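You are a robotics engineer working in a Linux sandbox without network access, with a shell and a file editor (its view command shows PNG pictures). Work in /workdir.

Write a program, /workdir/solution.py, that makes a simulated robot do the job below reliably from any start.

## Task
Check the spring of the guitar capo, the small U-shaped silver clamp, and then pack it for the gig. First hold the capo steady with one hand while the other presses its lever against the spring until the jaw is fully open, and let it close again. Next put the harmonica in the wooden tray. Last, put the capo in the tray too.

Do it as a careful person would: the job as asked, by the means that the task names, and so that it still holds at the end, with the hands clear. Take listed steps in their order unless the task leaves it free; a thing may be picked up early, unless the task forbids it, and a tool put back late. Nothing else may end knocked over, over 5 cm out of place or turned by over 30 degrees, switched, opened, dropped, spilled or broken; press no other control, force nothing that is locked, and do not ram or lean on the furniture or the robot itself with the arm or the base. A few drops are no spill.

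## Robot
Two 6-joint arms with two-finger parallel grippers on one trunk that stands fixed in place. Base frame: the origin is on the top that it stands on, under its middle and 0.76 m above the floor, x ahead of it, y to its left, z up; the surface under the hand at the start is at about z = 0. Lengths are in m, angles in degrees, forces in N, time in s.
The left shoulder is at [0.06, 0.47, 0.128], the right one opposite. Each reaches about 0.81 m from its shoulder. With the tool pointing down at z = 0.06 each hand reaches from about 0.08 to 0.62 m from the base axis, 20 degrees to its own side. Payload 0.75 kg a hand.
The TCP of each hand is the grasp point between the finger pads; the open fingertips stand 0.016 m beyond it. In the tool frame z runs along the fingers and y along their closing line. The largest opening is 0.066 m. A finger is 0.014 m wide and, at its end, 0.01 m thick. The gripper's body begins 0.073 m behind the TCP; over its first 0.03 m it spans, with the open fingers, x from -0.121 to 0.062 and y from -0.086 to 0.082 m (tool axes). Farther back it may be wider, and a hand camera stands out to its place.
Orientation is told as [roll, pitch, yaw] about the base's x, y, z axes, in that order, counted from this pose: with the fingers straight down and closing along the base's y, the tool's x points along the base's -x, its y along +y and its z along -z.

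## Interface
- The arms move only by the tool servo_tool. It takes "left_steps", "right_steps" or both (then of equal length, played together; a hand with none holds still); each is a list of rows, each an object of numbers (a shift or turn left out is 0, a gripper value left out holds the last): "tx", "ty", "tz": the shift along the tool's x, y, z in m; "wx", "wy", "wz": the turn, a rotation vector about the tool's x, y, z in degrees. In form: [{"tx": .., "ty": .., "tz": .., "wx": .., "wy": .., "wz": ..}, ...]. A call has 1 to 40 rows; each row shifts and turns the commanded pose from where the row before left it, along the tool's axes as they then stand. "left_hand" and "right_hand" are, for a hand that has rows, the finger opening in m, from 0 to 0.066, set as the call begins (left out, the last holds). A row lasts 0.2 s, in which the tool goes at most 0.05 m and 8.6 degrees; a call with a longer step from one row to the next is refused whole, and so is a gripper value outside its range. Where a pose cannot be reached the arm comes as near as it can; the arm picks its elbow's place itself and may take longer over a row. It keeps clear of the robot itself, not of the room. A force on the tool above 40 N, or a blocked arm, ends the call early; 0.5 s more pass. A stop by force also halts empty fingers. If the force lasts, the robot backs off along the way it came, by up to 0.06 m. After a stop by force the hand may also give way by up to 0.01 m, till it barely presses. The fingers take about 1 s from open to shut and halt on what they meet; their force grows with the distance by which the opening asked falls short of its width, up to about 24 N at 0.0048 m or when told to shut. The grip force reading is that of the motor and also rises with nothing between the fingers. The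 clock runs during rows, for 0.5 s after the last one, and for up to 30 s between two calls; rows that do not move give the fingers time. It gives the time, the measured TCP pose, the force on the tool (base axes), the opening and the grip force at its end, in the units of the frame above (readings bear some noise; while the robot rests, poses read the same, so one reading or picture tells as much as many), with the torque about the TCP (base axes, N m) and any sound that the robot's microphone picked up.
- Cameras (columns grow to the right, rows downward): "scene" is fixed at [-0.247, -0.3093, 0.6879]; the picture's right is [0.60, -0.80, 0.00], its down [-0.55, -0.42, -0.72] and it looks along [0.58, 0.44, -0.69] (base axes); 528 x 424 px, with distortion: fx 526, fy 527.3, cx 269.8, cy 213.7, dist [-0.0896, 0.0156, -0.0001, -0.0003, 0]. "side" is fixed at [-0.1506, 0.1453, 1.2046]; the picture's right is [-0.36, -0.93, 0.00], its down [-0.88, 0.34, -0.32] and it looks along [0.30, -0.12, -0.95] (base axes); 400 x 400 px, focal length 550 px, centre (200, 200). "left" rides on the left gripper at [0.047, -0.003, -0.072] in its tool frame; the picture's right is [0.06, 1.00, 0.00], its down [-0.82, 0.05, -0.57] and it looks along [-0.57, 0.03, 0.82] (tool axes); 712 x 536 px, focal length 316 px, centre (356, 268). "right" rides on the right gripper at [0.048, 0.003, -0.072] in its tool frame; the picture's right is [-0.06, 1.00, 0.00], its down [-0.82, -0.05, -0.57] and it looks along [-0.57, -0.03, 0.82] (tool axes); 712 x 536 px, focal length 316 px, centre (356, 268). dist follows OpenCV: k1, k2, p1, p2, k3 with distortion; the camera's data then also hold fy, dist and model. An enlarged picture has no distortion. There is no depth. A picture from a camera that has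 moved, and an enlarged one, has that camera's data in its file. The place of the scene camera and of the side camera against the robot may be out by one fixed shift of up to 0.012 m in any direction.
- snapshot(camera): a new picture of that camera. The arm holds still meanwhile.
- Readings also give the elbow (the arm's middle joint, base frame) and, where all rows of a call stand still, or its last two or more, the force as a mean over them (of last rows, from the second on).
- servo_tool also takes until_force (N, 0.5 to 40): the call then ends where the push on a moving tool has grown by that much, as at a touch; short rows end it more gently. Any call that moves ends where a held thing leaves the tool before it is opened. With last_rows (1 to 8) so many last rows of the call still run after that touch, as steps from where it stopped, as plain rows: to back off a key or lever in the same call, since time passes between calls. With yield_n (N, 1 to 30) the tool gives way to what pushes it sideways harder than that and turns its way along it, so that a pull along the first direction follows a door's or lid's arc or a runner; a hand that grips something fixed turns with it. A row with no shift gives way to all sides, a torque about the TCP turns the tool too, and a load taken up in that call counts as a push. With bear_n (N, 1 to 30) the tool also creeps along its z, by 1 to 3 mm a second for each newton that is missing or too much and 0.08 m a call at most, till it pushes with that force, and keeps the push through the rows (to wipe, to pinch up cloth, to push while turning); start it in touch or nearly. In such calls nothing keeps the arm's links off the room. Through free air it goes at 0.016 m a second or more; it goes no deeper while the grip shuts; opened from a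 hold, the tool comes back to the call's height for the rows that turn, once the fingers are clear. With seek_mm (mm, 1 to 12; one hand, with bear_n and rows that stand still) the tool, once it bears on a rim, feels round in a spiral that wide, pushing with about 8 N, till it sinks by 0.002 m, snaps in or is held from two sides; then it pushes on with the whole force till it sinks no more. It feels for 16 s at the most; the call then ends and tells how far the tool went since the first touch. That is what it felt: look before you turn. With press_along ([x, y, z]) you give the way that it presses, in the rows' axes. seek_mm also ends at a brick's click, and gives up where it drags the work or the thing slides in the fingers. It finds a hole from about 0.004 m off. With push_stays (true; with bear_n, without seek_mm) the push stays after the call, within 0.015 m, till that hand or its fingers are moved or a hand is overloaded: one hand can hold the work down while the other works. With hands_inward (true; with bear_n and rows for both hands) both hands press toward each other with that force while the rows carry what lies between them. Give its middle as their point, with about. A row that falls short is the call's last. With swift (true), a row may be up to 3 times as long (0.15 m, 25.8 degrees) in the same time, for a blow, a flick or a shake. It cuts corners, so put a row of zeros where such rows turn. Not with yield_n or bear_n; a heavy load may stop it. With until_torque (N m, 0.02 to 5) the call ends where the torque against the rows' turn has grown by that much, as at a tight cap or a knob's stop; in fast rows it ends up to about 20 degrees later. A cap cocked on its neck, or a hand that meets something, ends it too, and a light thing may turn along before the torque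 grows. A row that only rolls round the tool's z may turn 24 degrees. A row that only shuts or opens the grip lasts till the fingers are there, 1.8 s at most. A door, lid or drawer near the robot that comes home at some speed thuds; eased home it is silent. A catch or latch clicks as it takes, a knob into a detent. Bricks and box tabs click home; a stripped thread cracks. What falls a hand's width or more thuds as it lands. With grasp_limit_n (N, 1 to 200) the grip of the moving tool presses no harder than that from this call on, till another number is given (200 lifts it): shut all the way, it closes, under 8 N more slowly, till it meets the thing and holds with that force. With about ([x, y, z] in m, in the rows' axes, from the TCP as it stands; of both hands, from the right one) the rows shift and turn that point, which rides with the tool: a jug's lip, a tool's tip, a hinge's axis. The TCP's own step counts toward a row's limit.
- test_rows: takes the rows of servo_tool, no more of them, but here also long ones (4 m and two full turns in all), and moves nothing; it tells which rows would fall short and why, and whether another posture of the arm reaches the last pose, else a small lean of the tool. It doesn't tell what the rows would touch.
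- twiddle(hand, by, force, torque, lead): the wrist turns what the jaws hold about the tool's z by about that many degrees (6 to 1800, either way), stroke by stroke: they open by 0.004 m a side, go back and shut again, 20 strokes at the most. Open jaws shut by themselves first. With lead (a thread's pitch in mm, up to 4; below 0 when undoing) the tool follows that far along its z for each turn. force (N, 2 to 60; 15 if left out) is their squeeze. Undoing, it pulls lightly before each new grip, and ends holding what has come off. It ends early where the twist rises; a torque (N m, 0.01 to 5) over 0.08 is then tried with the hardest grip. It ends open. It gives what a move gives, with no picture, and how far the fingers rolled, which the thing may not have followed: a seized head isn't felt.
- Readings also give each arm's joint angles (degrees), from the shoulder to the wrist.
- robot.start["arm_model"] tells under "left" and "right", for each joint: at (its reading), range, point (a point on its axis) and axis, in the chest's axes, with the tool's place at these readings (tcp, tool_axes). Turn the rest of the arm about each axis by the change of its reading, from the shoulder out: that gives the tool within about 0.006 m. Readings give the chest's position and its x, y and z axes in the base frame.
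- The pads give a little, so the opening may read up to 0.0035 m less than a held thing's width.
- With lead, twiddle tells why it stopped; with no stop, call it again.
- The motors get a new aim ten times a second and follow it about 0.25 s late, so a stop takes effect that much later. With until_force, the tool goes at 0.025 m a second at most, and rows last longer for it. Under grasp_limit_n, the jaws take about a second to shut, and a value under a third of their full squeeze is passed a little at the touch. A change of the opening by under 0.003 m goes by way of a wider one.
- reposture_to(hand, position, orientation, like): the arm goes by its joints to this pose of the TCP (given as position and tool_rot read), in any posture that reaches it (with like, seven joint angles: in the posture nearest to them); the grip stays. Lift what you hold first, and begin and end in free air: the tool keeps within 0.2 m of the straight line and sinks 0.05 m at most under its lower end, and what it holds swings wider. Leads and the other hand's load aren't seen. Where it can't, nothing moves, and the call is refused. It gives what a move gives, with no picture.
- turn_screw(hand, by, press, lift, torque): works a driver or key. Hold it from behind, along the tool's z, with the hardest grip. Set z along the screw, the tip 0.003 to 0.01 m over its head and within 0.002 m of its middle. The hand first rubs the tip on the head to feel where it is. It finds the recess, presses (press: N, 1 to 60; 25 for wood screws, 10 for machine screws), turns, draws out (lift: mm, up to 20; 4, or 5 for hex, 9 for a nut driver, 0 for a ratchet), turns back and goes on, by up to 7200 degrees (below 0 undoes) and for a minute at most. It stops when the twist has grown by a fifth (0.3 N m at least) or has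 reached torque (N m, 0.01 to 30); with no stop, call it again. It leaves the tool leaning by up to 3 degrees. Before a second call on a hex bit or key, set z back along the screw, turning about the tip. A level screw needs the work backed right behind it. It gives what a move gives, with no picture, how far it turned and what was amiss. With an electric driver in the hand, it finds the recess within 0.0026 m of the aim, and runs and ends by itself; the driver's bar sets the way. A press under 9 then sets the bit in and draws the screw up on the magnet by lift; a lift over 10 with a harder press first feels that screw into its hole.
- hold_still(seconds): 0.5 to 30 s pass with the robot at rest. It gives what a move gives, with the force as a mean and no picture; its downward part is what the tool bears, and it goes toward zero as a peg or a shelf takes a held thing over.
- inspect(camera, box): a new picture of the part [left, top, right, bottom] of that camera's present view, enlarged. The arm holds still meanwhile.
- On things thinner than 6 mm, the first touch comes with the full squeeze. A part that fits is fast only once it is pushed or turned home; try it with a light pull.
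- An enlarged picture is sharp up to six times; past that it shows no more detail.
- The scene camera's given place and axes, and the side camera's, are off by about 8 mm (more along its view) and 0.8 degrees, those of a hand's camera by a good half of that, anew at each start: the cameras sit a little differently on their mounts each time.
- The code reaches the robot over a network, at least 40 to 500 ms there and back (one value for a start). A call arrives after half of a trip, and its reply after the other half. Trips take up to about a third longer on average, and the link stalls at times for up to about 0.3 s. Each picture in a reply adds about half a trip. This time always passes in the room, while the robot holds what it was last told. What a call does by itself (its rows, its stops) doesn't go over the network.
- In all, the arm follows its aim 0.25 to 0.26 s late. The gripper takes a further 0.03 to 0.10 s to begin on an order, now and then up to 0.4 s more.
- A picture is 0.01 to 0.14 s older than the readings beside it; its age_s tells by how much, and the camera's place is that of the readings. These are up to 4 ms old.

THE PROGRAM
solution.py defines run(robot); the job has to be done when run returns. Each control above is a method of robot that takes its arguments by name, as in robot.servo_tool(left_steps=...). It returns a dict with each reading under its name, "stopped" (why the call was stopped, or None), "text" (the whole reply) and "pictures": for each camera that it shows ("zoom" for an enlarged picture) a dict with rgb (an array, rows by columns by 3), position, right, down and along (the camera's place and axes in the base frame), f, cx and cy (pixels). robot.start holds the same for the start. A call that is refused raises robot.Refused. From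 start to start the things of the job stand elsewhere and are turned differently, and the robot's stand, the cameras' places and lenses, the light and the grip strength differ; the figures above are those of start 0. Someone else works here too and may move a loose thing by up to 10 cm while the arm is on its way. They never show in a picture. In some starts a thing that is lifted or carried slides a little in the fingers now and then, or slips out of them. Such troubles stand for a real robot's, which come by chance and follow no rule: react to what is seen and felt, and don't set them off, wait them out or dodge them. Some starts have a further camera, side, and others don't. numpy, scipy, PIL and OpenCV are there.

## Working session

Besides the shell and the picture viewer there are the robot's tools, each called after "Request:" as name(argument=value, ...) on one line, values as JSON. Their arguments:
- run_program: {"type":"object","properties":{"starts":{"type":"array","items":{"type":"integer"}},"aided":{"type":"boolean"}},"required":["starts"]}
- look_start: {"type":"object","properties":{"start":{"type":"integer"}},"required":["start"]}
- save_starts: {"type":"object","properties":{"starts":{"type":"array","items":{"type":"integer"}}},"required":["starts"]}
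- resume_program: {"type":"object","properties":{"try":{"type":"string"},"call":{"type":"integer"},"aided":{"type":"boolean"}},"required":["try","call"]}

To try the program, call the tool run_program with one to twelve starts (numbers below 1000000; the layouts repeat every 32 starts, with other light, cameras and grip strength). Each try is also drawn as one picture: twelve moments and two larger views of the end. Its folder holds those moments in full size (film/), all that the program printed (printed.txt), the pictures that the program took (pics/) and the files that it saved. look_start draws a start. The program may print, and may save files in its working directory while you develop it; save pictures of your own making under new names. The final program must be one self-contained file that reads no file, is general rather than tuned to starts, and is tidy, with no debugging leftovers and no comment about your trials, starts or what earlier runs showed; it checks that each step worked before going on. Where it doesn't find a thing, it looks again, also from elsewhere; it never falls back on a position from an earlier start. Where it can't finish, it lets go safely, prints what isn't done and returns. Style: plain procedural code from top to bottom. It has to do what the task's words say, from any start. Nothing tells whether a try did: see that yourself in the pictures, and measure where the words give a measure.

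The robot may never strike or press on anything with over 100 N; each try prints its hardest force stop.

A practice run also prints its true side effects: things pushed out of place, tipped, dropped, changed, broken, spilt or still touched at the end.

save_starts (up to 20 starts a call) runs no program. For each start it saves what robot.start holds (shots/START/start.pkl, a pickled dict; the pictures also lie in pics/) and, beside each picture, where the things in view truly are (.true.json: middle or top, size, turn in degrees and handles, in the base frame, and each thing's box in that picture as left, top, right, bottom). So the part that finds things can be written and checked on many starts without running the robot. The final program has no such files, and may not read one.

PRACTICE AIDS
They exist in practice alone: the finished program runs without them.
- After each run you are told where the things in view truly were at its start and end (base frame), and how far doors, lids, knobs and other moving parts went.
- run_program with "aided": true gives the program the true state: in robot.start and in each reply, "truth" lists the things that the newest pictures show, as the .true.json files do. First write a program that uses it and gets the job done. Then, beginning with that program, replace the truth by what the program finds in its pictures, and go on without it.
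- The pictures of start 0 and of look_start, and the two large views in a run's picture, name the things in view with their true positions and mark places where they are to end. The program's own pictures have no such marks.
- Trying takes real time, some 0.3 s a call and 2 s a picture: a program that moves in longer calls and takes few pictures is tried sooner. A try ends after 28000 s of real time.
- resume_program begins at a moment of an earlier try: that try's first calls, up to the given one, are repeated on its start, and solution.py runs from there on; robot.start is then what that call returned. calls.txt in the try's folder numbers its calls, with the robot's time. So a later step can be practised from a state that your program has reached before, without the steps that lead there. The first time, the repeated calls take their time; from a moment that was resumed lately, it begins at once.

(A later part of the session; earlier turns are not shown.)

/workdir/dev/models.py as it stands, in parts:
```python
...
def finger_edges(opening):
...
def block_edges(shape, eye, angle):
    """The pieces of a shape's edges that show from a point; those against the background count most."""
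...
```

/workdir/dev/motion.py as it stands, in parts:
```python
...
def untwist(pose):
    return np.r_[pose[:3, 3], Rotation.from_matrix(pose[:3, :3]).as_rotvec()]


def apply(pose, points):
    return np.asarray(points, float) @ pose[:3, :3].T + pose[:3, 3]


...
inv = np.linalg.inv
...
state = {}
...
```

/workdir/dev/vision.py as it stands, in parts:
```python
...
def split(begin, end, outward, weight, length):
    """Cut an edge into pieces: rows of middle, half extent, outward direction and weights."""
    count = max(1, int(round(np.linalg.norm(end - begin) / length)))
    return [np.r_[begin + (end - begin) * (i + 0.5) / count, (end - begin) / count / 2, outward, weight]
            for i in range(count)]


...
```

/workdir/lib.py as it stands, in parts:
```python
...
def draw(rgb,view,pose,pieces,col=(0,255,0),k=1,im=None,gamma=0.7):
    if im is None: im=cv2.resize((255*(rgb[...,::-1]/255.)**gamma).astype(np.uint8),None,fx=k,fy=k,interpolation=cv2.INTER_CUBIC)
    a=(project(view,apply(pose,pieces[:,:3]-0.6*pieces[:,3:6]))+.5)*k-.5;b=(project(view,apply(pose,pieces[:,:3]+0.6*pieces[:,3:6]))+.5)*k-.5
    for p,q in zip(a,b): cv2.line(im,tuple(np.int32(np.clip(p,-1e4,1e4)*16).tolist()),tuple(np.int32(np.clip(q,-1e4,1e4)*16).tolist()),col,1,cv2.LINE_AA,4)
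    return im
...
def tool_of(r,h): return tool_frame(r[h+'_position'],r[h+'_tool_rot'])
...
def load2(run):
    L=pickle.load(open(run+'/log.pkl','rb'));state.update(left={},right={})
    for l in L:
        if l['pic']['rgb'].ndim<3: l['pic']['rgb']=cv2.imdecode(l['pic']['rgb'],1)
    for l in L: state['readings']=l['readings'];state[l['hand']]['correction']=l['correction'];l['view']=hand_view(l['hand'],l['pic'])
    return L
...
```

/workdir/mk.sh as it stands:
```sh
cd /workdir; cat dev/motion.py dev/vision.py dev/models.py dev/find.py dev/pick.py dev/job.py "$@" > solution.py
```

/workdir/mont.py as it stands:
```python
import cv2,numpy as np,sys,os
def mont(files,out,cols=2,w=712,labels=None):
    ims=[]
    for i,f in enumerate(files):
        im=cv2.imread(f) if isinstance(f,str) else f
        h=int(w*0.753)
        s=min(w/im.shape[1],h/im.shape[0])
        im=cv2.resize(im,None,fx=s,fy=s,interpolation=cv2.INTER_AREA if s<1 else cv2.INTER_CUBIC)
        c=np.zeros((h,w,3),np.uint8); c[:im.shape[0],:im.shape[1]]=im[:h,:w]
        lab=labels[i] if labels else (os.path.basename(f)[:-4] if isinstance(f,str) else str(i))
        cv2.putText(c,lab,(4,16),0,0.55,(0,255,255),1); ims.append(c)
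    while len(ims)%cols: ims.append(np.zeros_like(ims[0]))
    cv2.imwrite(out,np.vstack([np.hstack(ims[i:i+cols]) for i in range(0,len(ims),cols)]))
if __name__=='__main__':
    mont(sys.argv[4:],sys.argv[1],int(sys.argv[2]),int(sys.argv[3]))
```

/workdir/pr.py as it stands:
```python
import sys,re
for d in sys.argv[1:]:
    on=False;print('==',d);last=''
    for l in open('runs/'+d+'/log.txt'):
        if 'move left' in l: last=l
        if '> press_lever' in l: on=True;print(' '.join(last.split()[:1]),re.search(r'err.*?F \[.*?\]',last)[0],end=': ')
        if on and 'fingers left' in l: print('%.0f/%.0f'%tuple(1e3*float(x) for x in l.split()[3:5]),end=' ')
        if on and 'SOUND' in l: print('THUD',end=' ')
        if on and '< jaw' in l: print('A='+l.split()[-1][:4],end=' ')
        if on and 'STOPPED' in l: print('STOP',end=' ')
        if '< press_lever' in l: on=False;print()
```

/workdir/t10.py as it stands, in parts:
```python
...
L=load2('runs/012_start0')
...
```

```bash
cd /workdir && python rep.py 024; python pr.py 024_start9 024_start10; for s in 9 10; do echo == $s; grep "DROP\|< search\|TOUCH\|< choose\|< enter_capo\|< press\|< come_down\|< present\|< set_down\|STOP" runs/024_start$s/log.txt | cut -c1-120; done
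```

```text
runs/024_start9 | t 337.8 search 5 downF 0 enter 1 enterF 0 trayF 0 setdown 2 seenF 0 jaw ['25.6', '0.56']
   m t:.83 .84 .90 c:.51 .81 .85 h:.67 .83 .86 | in tray (-23.4 7.1 32.7) (17.9 -31.2 119.3)
   press first 4.3 max 20.9/29.9 last 2.6/5.2  held x/z/tilt 11/17/1 12/17/0 16/21/-13 16/20/-14 16/19/-14 16/19/-14 -3/25/2 -3/25/2 -2/24/2 16/19/-15 16/18/-17
runs/024_start10 | t 636.9 search 4 downF 1 enter 6 enterF 0 trayF 0 setdown 1 seenF 0 jaw ['0.96', '2.31', '0.48', '3.08', '19.1', 'None', '1.86', '0.77']
   m t:.89 c:.10 .30 .48 | in tray
   press first 4.0 max 32.4/33.2 last 24.9/29.9   press first 4.3 max 32.8/33.2 last 24.5/29.9   press first 4.4 max 35.8/36.5 last 28.3/33.2   press first 4.4 max 32.4/33.2 last 24.5/29.9   press first 4.6 max 45.8/46.4 last 41.7/43.1   press first 4.4 max 35.7/36.5 last 32.2/33.2  held x/z/tilt 14/18/-4 13/18/-2 15/19/-8 15/20/-8 15/20/-8 15/20/-8 14/18/-6 14/18/-6 11/20/9 10/21/9 10/19/11 10/19/11 9/14/15 9/15/16 9/12/18 8/11/18
== 024_start9
180.4 err [0.6 0.5 0.6] 0.4 F [-12  10   4]: 8/4 14/10 20/15 23/18 27/20 30/21 A=25.6 21/18 16/11 10/6 5/3 0/0 
== 024_start10
233.7 err [ 5.6  3.1 -0.8] 1.0 F [7 3 3]: 8/4 14/10 20/16 23/19 27/22 30/25 33/32 THUD 
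292.7 err [ 7.1  3.6 -0.5] 0.9 F [10  2 -1]: 8/4 14/10 20/16 23/19 27/22 30/24 33/33 THUD 
353.8 err [6.5 3.1 0.6] 0.9 F [2 9 4]: 8/4 14/10 20/16 23/19 27/22 30/25 THUD 33/28 36/36 
424.5 err [7.2 4.9 1.2] 0.9 F [-3 13  6]: 8/4 14/10 20/16 23/19 27/22 30/24 THUD 33/32 
489.0 err [6.2 2.6 1.9] 0.7 F [-10  19   4]: 8/5 14/10 20/16 23/19 27/22 30/24 THUD 33/26 A=19.1 36/26 A=None 40/39 43/42 46/46 
571.4 err [5.7 1.9 1.1] 0.7 F [2 5 7]: 8/4 14/10 20/16 23/19 27/22 30/25 THUD 33/32 36/36 
== 9
   6.9  < search (175.5 34.5 0.0 | 0.0 0.0 179.2)
  15.7    < search (395.4 -151.9 0.0 | 0.0 0.0 -89.8)
  15.7    < choose_grip (11.6 14.3 17.5 | 180.0 0.0 180.0)
  53.9    < come_down True
  66.7  < present_capo True
  66.7  DROP
  79.3    < search (492.1 -19.6 0.0 | 0.0 0.0 -151.8) M
  79.3    < choose_grip (11.6 14.3 17.5 | 180.0 0.0 180.0)
 119.8    < come_down True
 140.5  < present_capo True
 143.4   < present_capo True
 180.4   < enter_capo (405.4 -20.4 146.3 | 31.2 87.4 -61.1) M
 199.9   < press_lever 25.6163
 220.8  < search (173.1 32.3 0.0 | 0.0 0.0 -0.7)
 227.2    < search (261.1 304.6 0.0 | 0.0 0.0 100.5)
 227.2    < choose_grip (-3.6 0.0 24.5 | 180.0 0.0 -0.0)
 245.9    < come_down True
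 275.3     TOUCH left [148.1  37.3  39.8] [ 0.6 -0.6 -9.8] [-1. -2.  8.] 0.0269 None
 280.7    < set_down True
 316.9     TOUCH right [216.2  23.7  33.7] [ -0.5   0.6 -10.4] [ 0. -3.  8.] 0.0088 None
 321.7    < set_down True
== 10
   6.9  < search (171.3 20.2 0.0 | 0.0 0.0 3.0)
  16.5    < search (384.7 -214.9 0.0 | 0.0 0.0 -124.0)
  16.5    < choose_grip (11.6 14.3 17.5 | 180.0 0.0 180.0)
  43.3    < come_down False
  59.8    < search (374.0 -298.5 0.0 | 0.0 0.0 -166.1)
  59.8    < choose_grip (11.6 14.3 17.5 | 180.0 0.0 180.0)
  98.3    < come_down True
 118.8  < present_capo True
 118.8  DROP
 133.0    < search (500.4 -63.7 0.0 | 0.0 0.0 157.5) M
 133.0    < choose_grip (11.6 14.3 17.5 | 180.0 0.0 180.0)
 174.6    < come_down True
 195.4  < present_capo True
 199.1   < present_capo True
 233.7   < enter_capo (409.7 -22.0 146.8 | -133.3 83.2 136.4) M
 247.0   < press_lever None
 261.7   < present_capo True
 292.7   < enter_capo (413.2 -26.7 144.5 | -143.2 80.4 125.7) M
 306.1   < press_lever None
 320.4   < present_capo True
 353.8   < enter_capo (418.6 -32.1 158.2 | -164.5 73.0 105.3) M
 373.4   < press_lever None
 387.4   < present_capo True
 424.5   < enter_capo (415.8 -39.0 149.8 | -164.7 69.6 104.8) M
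 440.4   < press_lever None
 454.3   < present_capo True
 489.0   < enter_capo (416.0 -43.2 161.0 | -167.7 63.6 101.8) M
 524.4   < press_lever None
 537.3   < present_capo True
 571.4   < enter_capo (418.2 -46.4 159.6 | -170.4 58.5 100.2) M
 586.8   < press_lever None
 622.5    TOUCH right [ 415.4 -103.8   21. ] [ 1.2  1.1 -0.4] [-4. -3.  7.] 0.0087 None
 627.8   < set_down True
```

```bash
cd /workdir && awk '$1>199 && $1<262' runs/024_start10/log.txt | awk '!/FIT/ || !seen[$3]++' | cut -c1-160; cat > t34.py <<'E'
import sys
exec(open('lib.py').read())
ims=[];lab=[]
for a in sys.argv[1:]:
    run,idx=a.split(':');L=load2('runs/'+run)
    for i in eval(idx):
        l=L[i];v=l['view'];im=None
        r=max(l['fits'],key=lambda f:f[3][2]);sh=r[0];r=r[3]
        im=draw(l['pic']['rgb'],v,r[0],block_edges(sh,apply(inv(r[0]),v['camera'][:3,3]),r[1]),k=2,gamma=.6)
        ims.append(im[20:620,412:1012]);lab.append(run+' %d'%i)
mont(ims,'pics/m.png',4,390,lab)
E
```

```text
 199.1    move right [410 -60 130] err [0.2 0.6 0.7] 0.2 F [14  6 -6] open 0.0091
 199.1    > measure_held right
 199.1     FIT 16 capo (423.8 -34.6 135.6 | -0.3 64.5 -89.1) M jaw -0.0 m 0.98 s 0.55 TRUE [0.416, -0.038, 0.13] -87.0 -0.0
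 199.1    < measure_held True held (15.0 14.1 20.0 | -178.7 -7.6 -179.8) M
 199.1   < present_capo True
 199.1   > enter_capo 0
 206.4    move left [360 170 200] err [ 2.6  3.6 -2.9] 0.9 F [-10  11  -7] open 0.0661
 212.9    move left [426  40 162] err [-0.7 -2.2 -0.1] 0.6 F [15 -7 -6] open 0.0661
 212.9    FIT 17 capo (408.9 -34.4 122.6 | -1.8 64.3 -90.1) M jaw -0.0 m 0.97 s 1.00 TRUE [0.415, -0.038, 0.132] -87.0 -0.0
 221.0    fingers left 0.0000 0.0 23.9
 222.9    move left [410  14 146] err [ 1.1 -0.5 -0.1] 0.2 F [3 0 4] open 0.0
 222.9    FIT 18 capo (408.4 -38.0 124.1 | -2.6 64.8 -90.7) M jaw 0.0 m 0.96 s 0.91 TRUE [0.415, -0.038, 0.133] -87.0 -0.0
 227.2    move left [410  -7 147] err [-1.2  0.6 -0.1] 0.3 F [-10  10   4] open 0.0
 227.2    FIT 19 capo (408.3 -37.2 125.4 | -3.2 64.8 -91.2) M jaw -0.0 m 0.97 s 0.74 TRUE [0.415, -0.038, 0.133] -87.0 -0.0
 227.2    > measure_held right
 227.2     FIT 20 capo (422.1 -34.9 138.8 | 1.3 64.1 -87.7) M jaw -0.0 m 0.97 s 0.54 TRUE [0.415, -0.038, 0.133] -87.0 -0.0
 227.2    < measure_held True held (15.2 14.4 19.8 | -178.9 -8.0 -179.4) M
 231.9    move left [410 -22 147] err [6.3 4.1 0.2] 0.7 F [-6 14  5] open 0.0
 233.7    move left [410 -22 147] err [ 5.6  3.1 -0.8] 1.0 F [7 3 3] open 0.0
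 233.7   < enter_capo (409.7 -22.0 146.8 | -133.3 83.2 136.4) M
 233.7   > press_lever (409.7 -22.0 146.8 | -133.3 83.2 136.4) M
 235.6    fingers left 0.0080 0.004 0.0
 237.4    fingers left 0.0140 0.0099 0.1
 239.2    fingers left 0.0200 0.0157 0.1
 241.1    fingers left 0.0233 0.0187 0.2
 242.9    fingers left 0.0266 0.0224 0.0
 244.8    fingers left 0.0299 0.0249 0.1
 247.0    fingers left 0.0332 0.0324 0.0
 247.0    SOUND heard: thud
 247.0   < press_lever None
 249.9   move left [421  -8 168] err [ -5.1  -4.1 -12.1] 1.0 F [ 17 -13 -10] open 0.0325
 252.0   move left [416  38 161] err [-5.1 -3.6  9.8] 1.3 F [ 12 -10  -5] open 0.0332
 252.0   > jaw_angle
 252.0    FIT 21 capo (418.8 -35.1 140.6 | 1.7 64.3 -87.0) M jaw 1.0 m 0.97 s 0.53 TRUE [0.411, -0.04, 0.136] -84.0 -0.0
 252.0   < jaw_angle 0.9656
 260.0   move left [360 170 200] err [-1.7  1.1  1.2] 0.6 F [ 9 -8  0] open 0.0332
 260.0   > present_capo
 260.0    > pick_up right capo
 260.0    < pick_up True
 261.7    move right [410 -60 130] err [-2.5  0.2  0.5] 0.3 F [-8 -5  3] open 0.0091
 261.7    > measure_held right
 261.7     FIT 22 capo (422.3 -37.6 136.2 | 0.0 66.2 -89.4) M jaw 0.0 m 0.98 s 0.53 TRUE [0.414, -0.041, 0.131] -87.0 -0.0
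 261.7    < measure_held True held (14.1 15.0 17.9 | -179.3 -5.7 -179.6) M
 261.7   < present_capo True
 261.7   > enter_capo 0.0020
```

```bash
cd /workdir && cat > t34.py <<'E'
import sys
exec(open('lib.py').read())
ims=[];lab=[]
for a in sys.argv[1:]:
    run,idx=a.split(':');L=load2('runs/'+run)
    for i in eval(idx):
        l=L[i];v=l['view'];im=None
        r=max(l['fits'],key=lambda f:f[3][2]);sh=r[0];r=r[3]
        im=draw(l['pic']['rgb'],v,r[0],block_edges(sh,apply(inv(r[0]),v['camera'][:3,3]),r[1]),k=2,gamma=.6)
        im=draw(None,v,tool_of(l['readings'],l['hand']),finger_edges(l['readings'][l['hand']+'_opening']),(0,0,255),k=2,im=im)
        ims.append(im[20:620,412:1012]);lab.append(run+' %d'%i)
    print(run,[np.round(untwist(state[h]['correction'])*[1e3,1e3,1e3,57,57,57],1) for h in ('left','right')])
mont(ims,'pics/m.png',4,390,lab)
E
grep "FIT" runs/024_start9/log.txt | awk '$1>143 && $1<200 && !seen[$3]++' | cut -c1-120; tail -1 runs/024_start10/log.txt; python t34.py 024_start10:[17,18,19,20] 024_start9:[13,14,15,16]
```

```text
 143.4     FIT 13 capo (422.3 -34.9 137.7 | 2.0 58.1 -88.2) M jaw -0.0 m 0.97 s 0.57 TRUE [0.413, -0.038, 0.133] -83.0 -
 158.4    FIT 14 capo (404.2 -35.7 127.0 | 6.8 57.0 -82.9) M jaw -0.0 m 0.97 s 0.94 TRUE [0.414, -0.037, 0.132] -83.0 -0
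 170.4    FIT 15 capo (405.2 -38.0 127.5 | 8.0 57.6 -83.4) M jaw 0.0 m 0.98 s 0.90 TRUE [0.414, -0.037, 0.131] -83.0 -0.
 176.2    FIT 16 capo (405.7 -38.0 126.9 | 8.8 57.4 -82.7) M jaw -0.0 m 0.97 s 0.76 TRUE [0.414, -0.036, 0.131] -83.0 -0
 176.2     FIT 17 capo (423.3 -33.8 135.4 | 1.9 58.1 -87.9) M jaw -0.0 m 0.98 s 0.56 TRUE [0.414, -0.036, 0.131] -83.0 -
 190.0     FIT 18 capo (424.0 -34.6 134.2 | 3.4 57.6 -86.1) M jaw 25.6 m 0.94 s 0.55 TRUE [0.415, -0.038, 0.129] -82.0 2
 636.9  END real 637 s cal 0.954928668448027 0.9992131306831821
024_start10 [array([ 1.6, -3.9, -3. , -0.4, -0. ,  0.1]), array([-6.1,  1.6, -0.4, -0.4, -0.3, -0.2])]
024_start9 [array([-1.6,  1.7,  1.2, -0.3,  0.1, -0.1]), array([ 1.9,  1.9, 10.5, -0.4,  0. ,  0.2])]
```

View /workdir/pics/m.png

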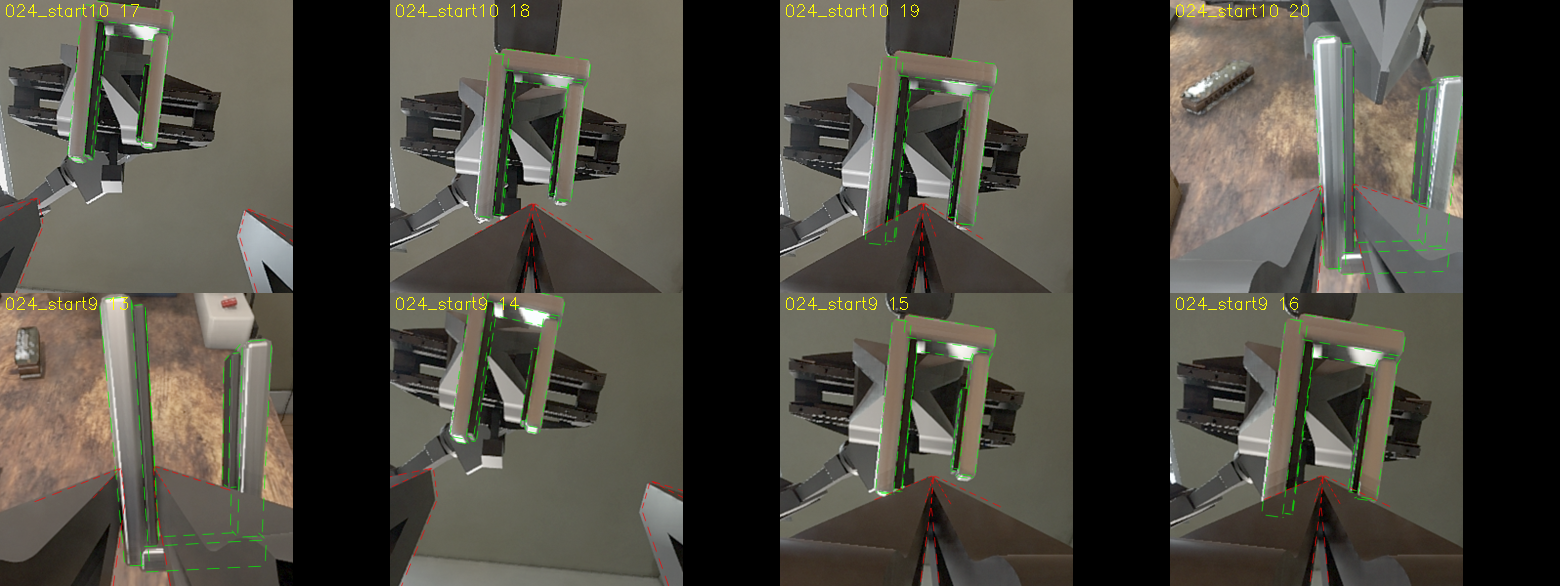

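```bash
cd /workdir && awk '$2>226 && $2<237' runs/024_start10/calls.txt; cat > dev/p10.py <<'E'

def run(robot):
    r = robot.start
    print(r['left_position'], r['left_tool_rot'], r['right_position'], r['right_tool_rot'], r['left_joint angles'], r['right_joint angles'])
    print(robot.test_rows(left_steps=[dict(tz=0.004)] * 6)['text'][:1500])
    for i in range(6):
        r = robot.servo_tool(left_steps=[dict(tz=0.004)] * 1 + [dict(tz=0)] * 2)
        print(r['left_position'], r['left_tool_rot'], r['left_ft_force'], r['right_position'], [l for l in r['text'].split('\n') if not l.startswith(('left_', 'right_', 'chest', 't:'))])
        if i in (2, 5): robot.snapshot(camera='right')
    robot.inspect(camera='scene', box=[200, 180, 400, 340])
E
sh mk.sh dev/p10.py
```

```text
57 227.2 s servo_tool
58 227.6 s snapshot
59 228.4 s snapshot
60 231.9 s servo_tool
61 233.7 s servo_tool
62 235.6 s servo_tool
```

Request:
resume_program(try="024_start10", call=59, aided=false)

```text
start 10: the program ran to its end; ended at 236 s after 10 calls; force stops 0; side effects: capo was dropped, not set down; picture: runs/025_start10/film.png
truly, at the start (base frame, m): guitar capo middle [0.393, -0.214, 0.006], turned -124.0 degrees; capo jaw middle [0.381, -0.206, 0.006], turned to -0.0 degrees (shut 0.0, open 25.0); harmonica middle [0.278, 0.258, 0.011], turned 58.0 degrees; wooden tray top [0.17, 0.03, 0.006], turned 0.0 degrees; aa battery middle [0.3, 0.0, 0.007], turned 0.0 degrees; drive tone knob middle [0.166, -0.182, 0.043], turned to 135.0 degrees (shut 0.0, open 270.0); patch lead middle [0.258, -0.225, 0.011]; drive gain knob middle [0.166, -0.148, 0.043], turned to 135.0 degrees (shut 0.0, open 270.0); patch lead plug middle [0.199, -0.181, 0.018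], turned -90.0 degrees; echo time knob middle [0.166, -0.268, 0.043], turned to 135.0 degrees (shut 0.0, open 270.0); patch lead plug middle [0.199, -0.269, 0.018], turned -90.0 degrees; echo mix knob middle [0.166, -0.302, 0.043], turned to 135.0 degrees (shut 0.0, open 270.0); power strip switch middle [0.502, 0.365, 0.04], turned to 12.0 degrees (shut -12.0, open 12.0); drive pedal middle [0.13, -0.165, 0.018], turned -90.0 degrees; drive pedal footswitch middle [0.094, -0.165, 0.046], slid to -0.0 (shut 0.0, open 0.002); wooden tray middle [0.17, 0.03, 0.023], turned 0.0 degrees
truly, at the end (base frame, m): guitar capo middle [0.495, -0.076, 0.006], turned 180.0 degrees; capo jaw middle [0.495, -0.061, 0.006], turned to -0.0 degrees (shut 0.0, open 25.0); harmonica middle [0.278, 0.258, 0.011], turned 58.0 degrees; wooden tray top [0.17, 0.03, 0.006], turned 0.0 degrees; aa battery middle [0.3, 0.0, 0.007], turned 0.0 degrees; patch lead middle [0.258, -0.225, 0.011]; patch lead plug middle [0.199, -0.181, 0.018], turned -90.0 degrees; drive gain knob middle [0.166, -0.148, 0.043], turned to 135.0 degrees (shut 0.0, open 270.0); wooden tray middle [0.17, 0.03, 0.023], turned 0.0 degrees; drive tone knob middle [0.166, -0.182, 0.043], turned to 135.0 degrees (shut 0.0, open 270.0); patch lead plug middle [0.199, -0.269, 0.018], turned -90.0 degrees; drive pedal middle [0.13, -0.165, 0.018], turned -90.0 degrees; echo time knob middle [0.166, -0.268, 0.043], turned to 135.0 degrees (shut 0.0, open 270.0); drive pedal footswitch middle [0.094, -0.165, 0.046], slid to -0.0 (shut 0.0, open 0.002); echo mix knob middle [0.166, -0.302, 0.043], turned to 135.0 degrees (shut 0.0, open 270.0); echo pedal middle [0.13, -0.285, 0.018], turned -90.0 degrees
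truly, parts that move: capo jaw turns from 0 (shut) to 25 (open) degrees: -0 at the start, -0 to -0 on the way, -0 at the end; drive tone knob turns from 0 (shut) to 270 (open) degrees: 135 at the start, 135 to 135 on the way, 135 at the end; drive gain knob turns from 0 (shut) to 270 (open) degrees: 135 at the start, 135 to 135 on the way, 135 at the end; echo time knob turns from 0 (shut) to 270 (open) degrees: 135 at the start, 135 to 135 on the way, 135 at the end; echo mix knob turns from 0 (shut) to 270 (open) degrees: 135 at the start, 135 to 135 on the way, 135 at the end; power strip switch turns from -12 (shut) to 12 (open) degrees: 12 at the start, 12 to 12 on the way, 12 at the end; drive pedal footswitch slides from 0 (shut) to 2 (open) mm: -0 at the start, -0 to -0 on the way, -0 at the end; echo pedal footswitch slides from 0 (shut) to 2 (open) mm: -0 at the start, -0 to -0 on the way, -0 at the end
[0.4085, -0.0067, 0.1467] [-40.5, -83.5, -49.6] [0.4078, -0.0595, 0.1357] [2.3, 72.2, -87.9] [38.5, 32.3, 0.0, 95.9, 111.8, 57.5, -128.7] [32.4, 23.3, 0.0, 104.4, 95.3, 53.6, 55.0]
every row is in reach
[0.409, -0.0112, 0.1461] [-40.5, -83.5, -49.7] [-9.6, 10.4, 3.9] [0.4078, -0.0595, 0.1359] ["left joints allow a turn about the tool's z of: [40.0, -300.0]"]
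[0.4079, -0.015, 0.1465] [-40.4, -83.5, -49.7] [-10.2, 10.1, 2.4] [0.4078, -0.0595, 0.1361] ["left joints allow a turn about the tool's z of: [40.0, -300.0]"]
[0.4078, -0.0187, 0.1451] [-41.0, -83.4, -49.1] [-10.2, 10.6, 3.0] [0.4078, -0.0595, 0.1362] ["left joints allow a turn about the tool's z of: [40.0, -300.0]"]
[0.4073, -0.0225, 0.1454] [-40.1, -83.5, -50.0] [-9.6, 10.7, 3.1] [0.4079, -0.0595, 0.1364] ["left joints allow a turn about the tool's z of: [40.0, -300.0]"]
[0.408, -0.0257, 0.1455] [-40.5, -83.5, -49.6] [-9.7, 9.9, 2.0] [0.4079, -0.0595, 0.1365] ["left joints allow a turn about the tool's z of: [40.0, -300.0]"]
[0.4073, -0.0304, 0.1446] [-40.1, -83.5, -50.0] [-9.0, 11.9, 2.6] [0.4079, -0.0595, 0.1367] ["left joints allow a turn about the tool's z of: [40.0, -300.0]"]
```

```bash
cd /workdir && ls && wc -l dev/*.py && cat mk.sh
```

```text
E.pkl
corners.pkl
dev
e1.py
e2.py
e3.py
e4.py
ed.py
lib.py
mk.sh
mont.py
pics
pr.py
rep.py
runs
shots
solution.py
start0
summ.py
t1.py
t10.py
t11.py
t12.py
t13.py
t14.py
t15.py
t16.py
t2.py
t20.py
t21.py
t22.py
t23.py
t24.py
t25.py
t26.py
t27.py
t28.py
t3.py
t30.py
t31.py
t32.py
t33.py
t34.py
t4.py
t5.py
t6.py
t7.py
t8.py
t9.py
tray.pkl
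tru.py
v.py
   42 dev/base.py
   69 dev/dbg.py
  121 dev/find.py
  238 dev/job.py
   45 dev/kin.py
   93 dev/models.py
  227 dev/motion.py
   15 dev/p1.py
   10 dev/p10.py
   35 dev/p2.py
   16 dev/p3.py
   29 dev/p4.py
   61 dev/p5.py
   30 dev/p6.py
   47 dev/p7.py
   35 dev/p8.py
    9 dev/p9.py
  165 dev/pick.py
   95 dev/vision.py
  100 dev/x.py
 1482 total
cd /workdir; cat dev/motion.py dev/vision.py dev/models.py dev/find.py dev/pick.py dev/job.py "$@" > solution.py
```

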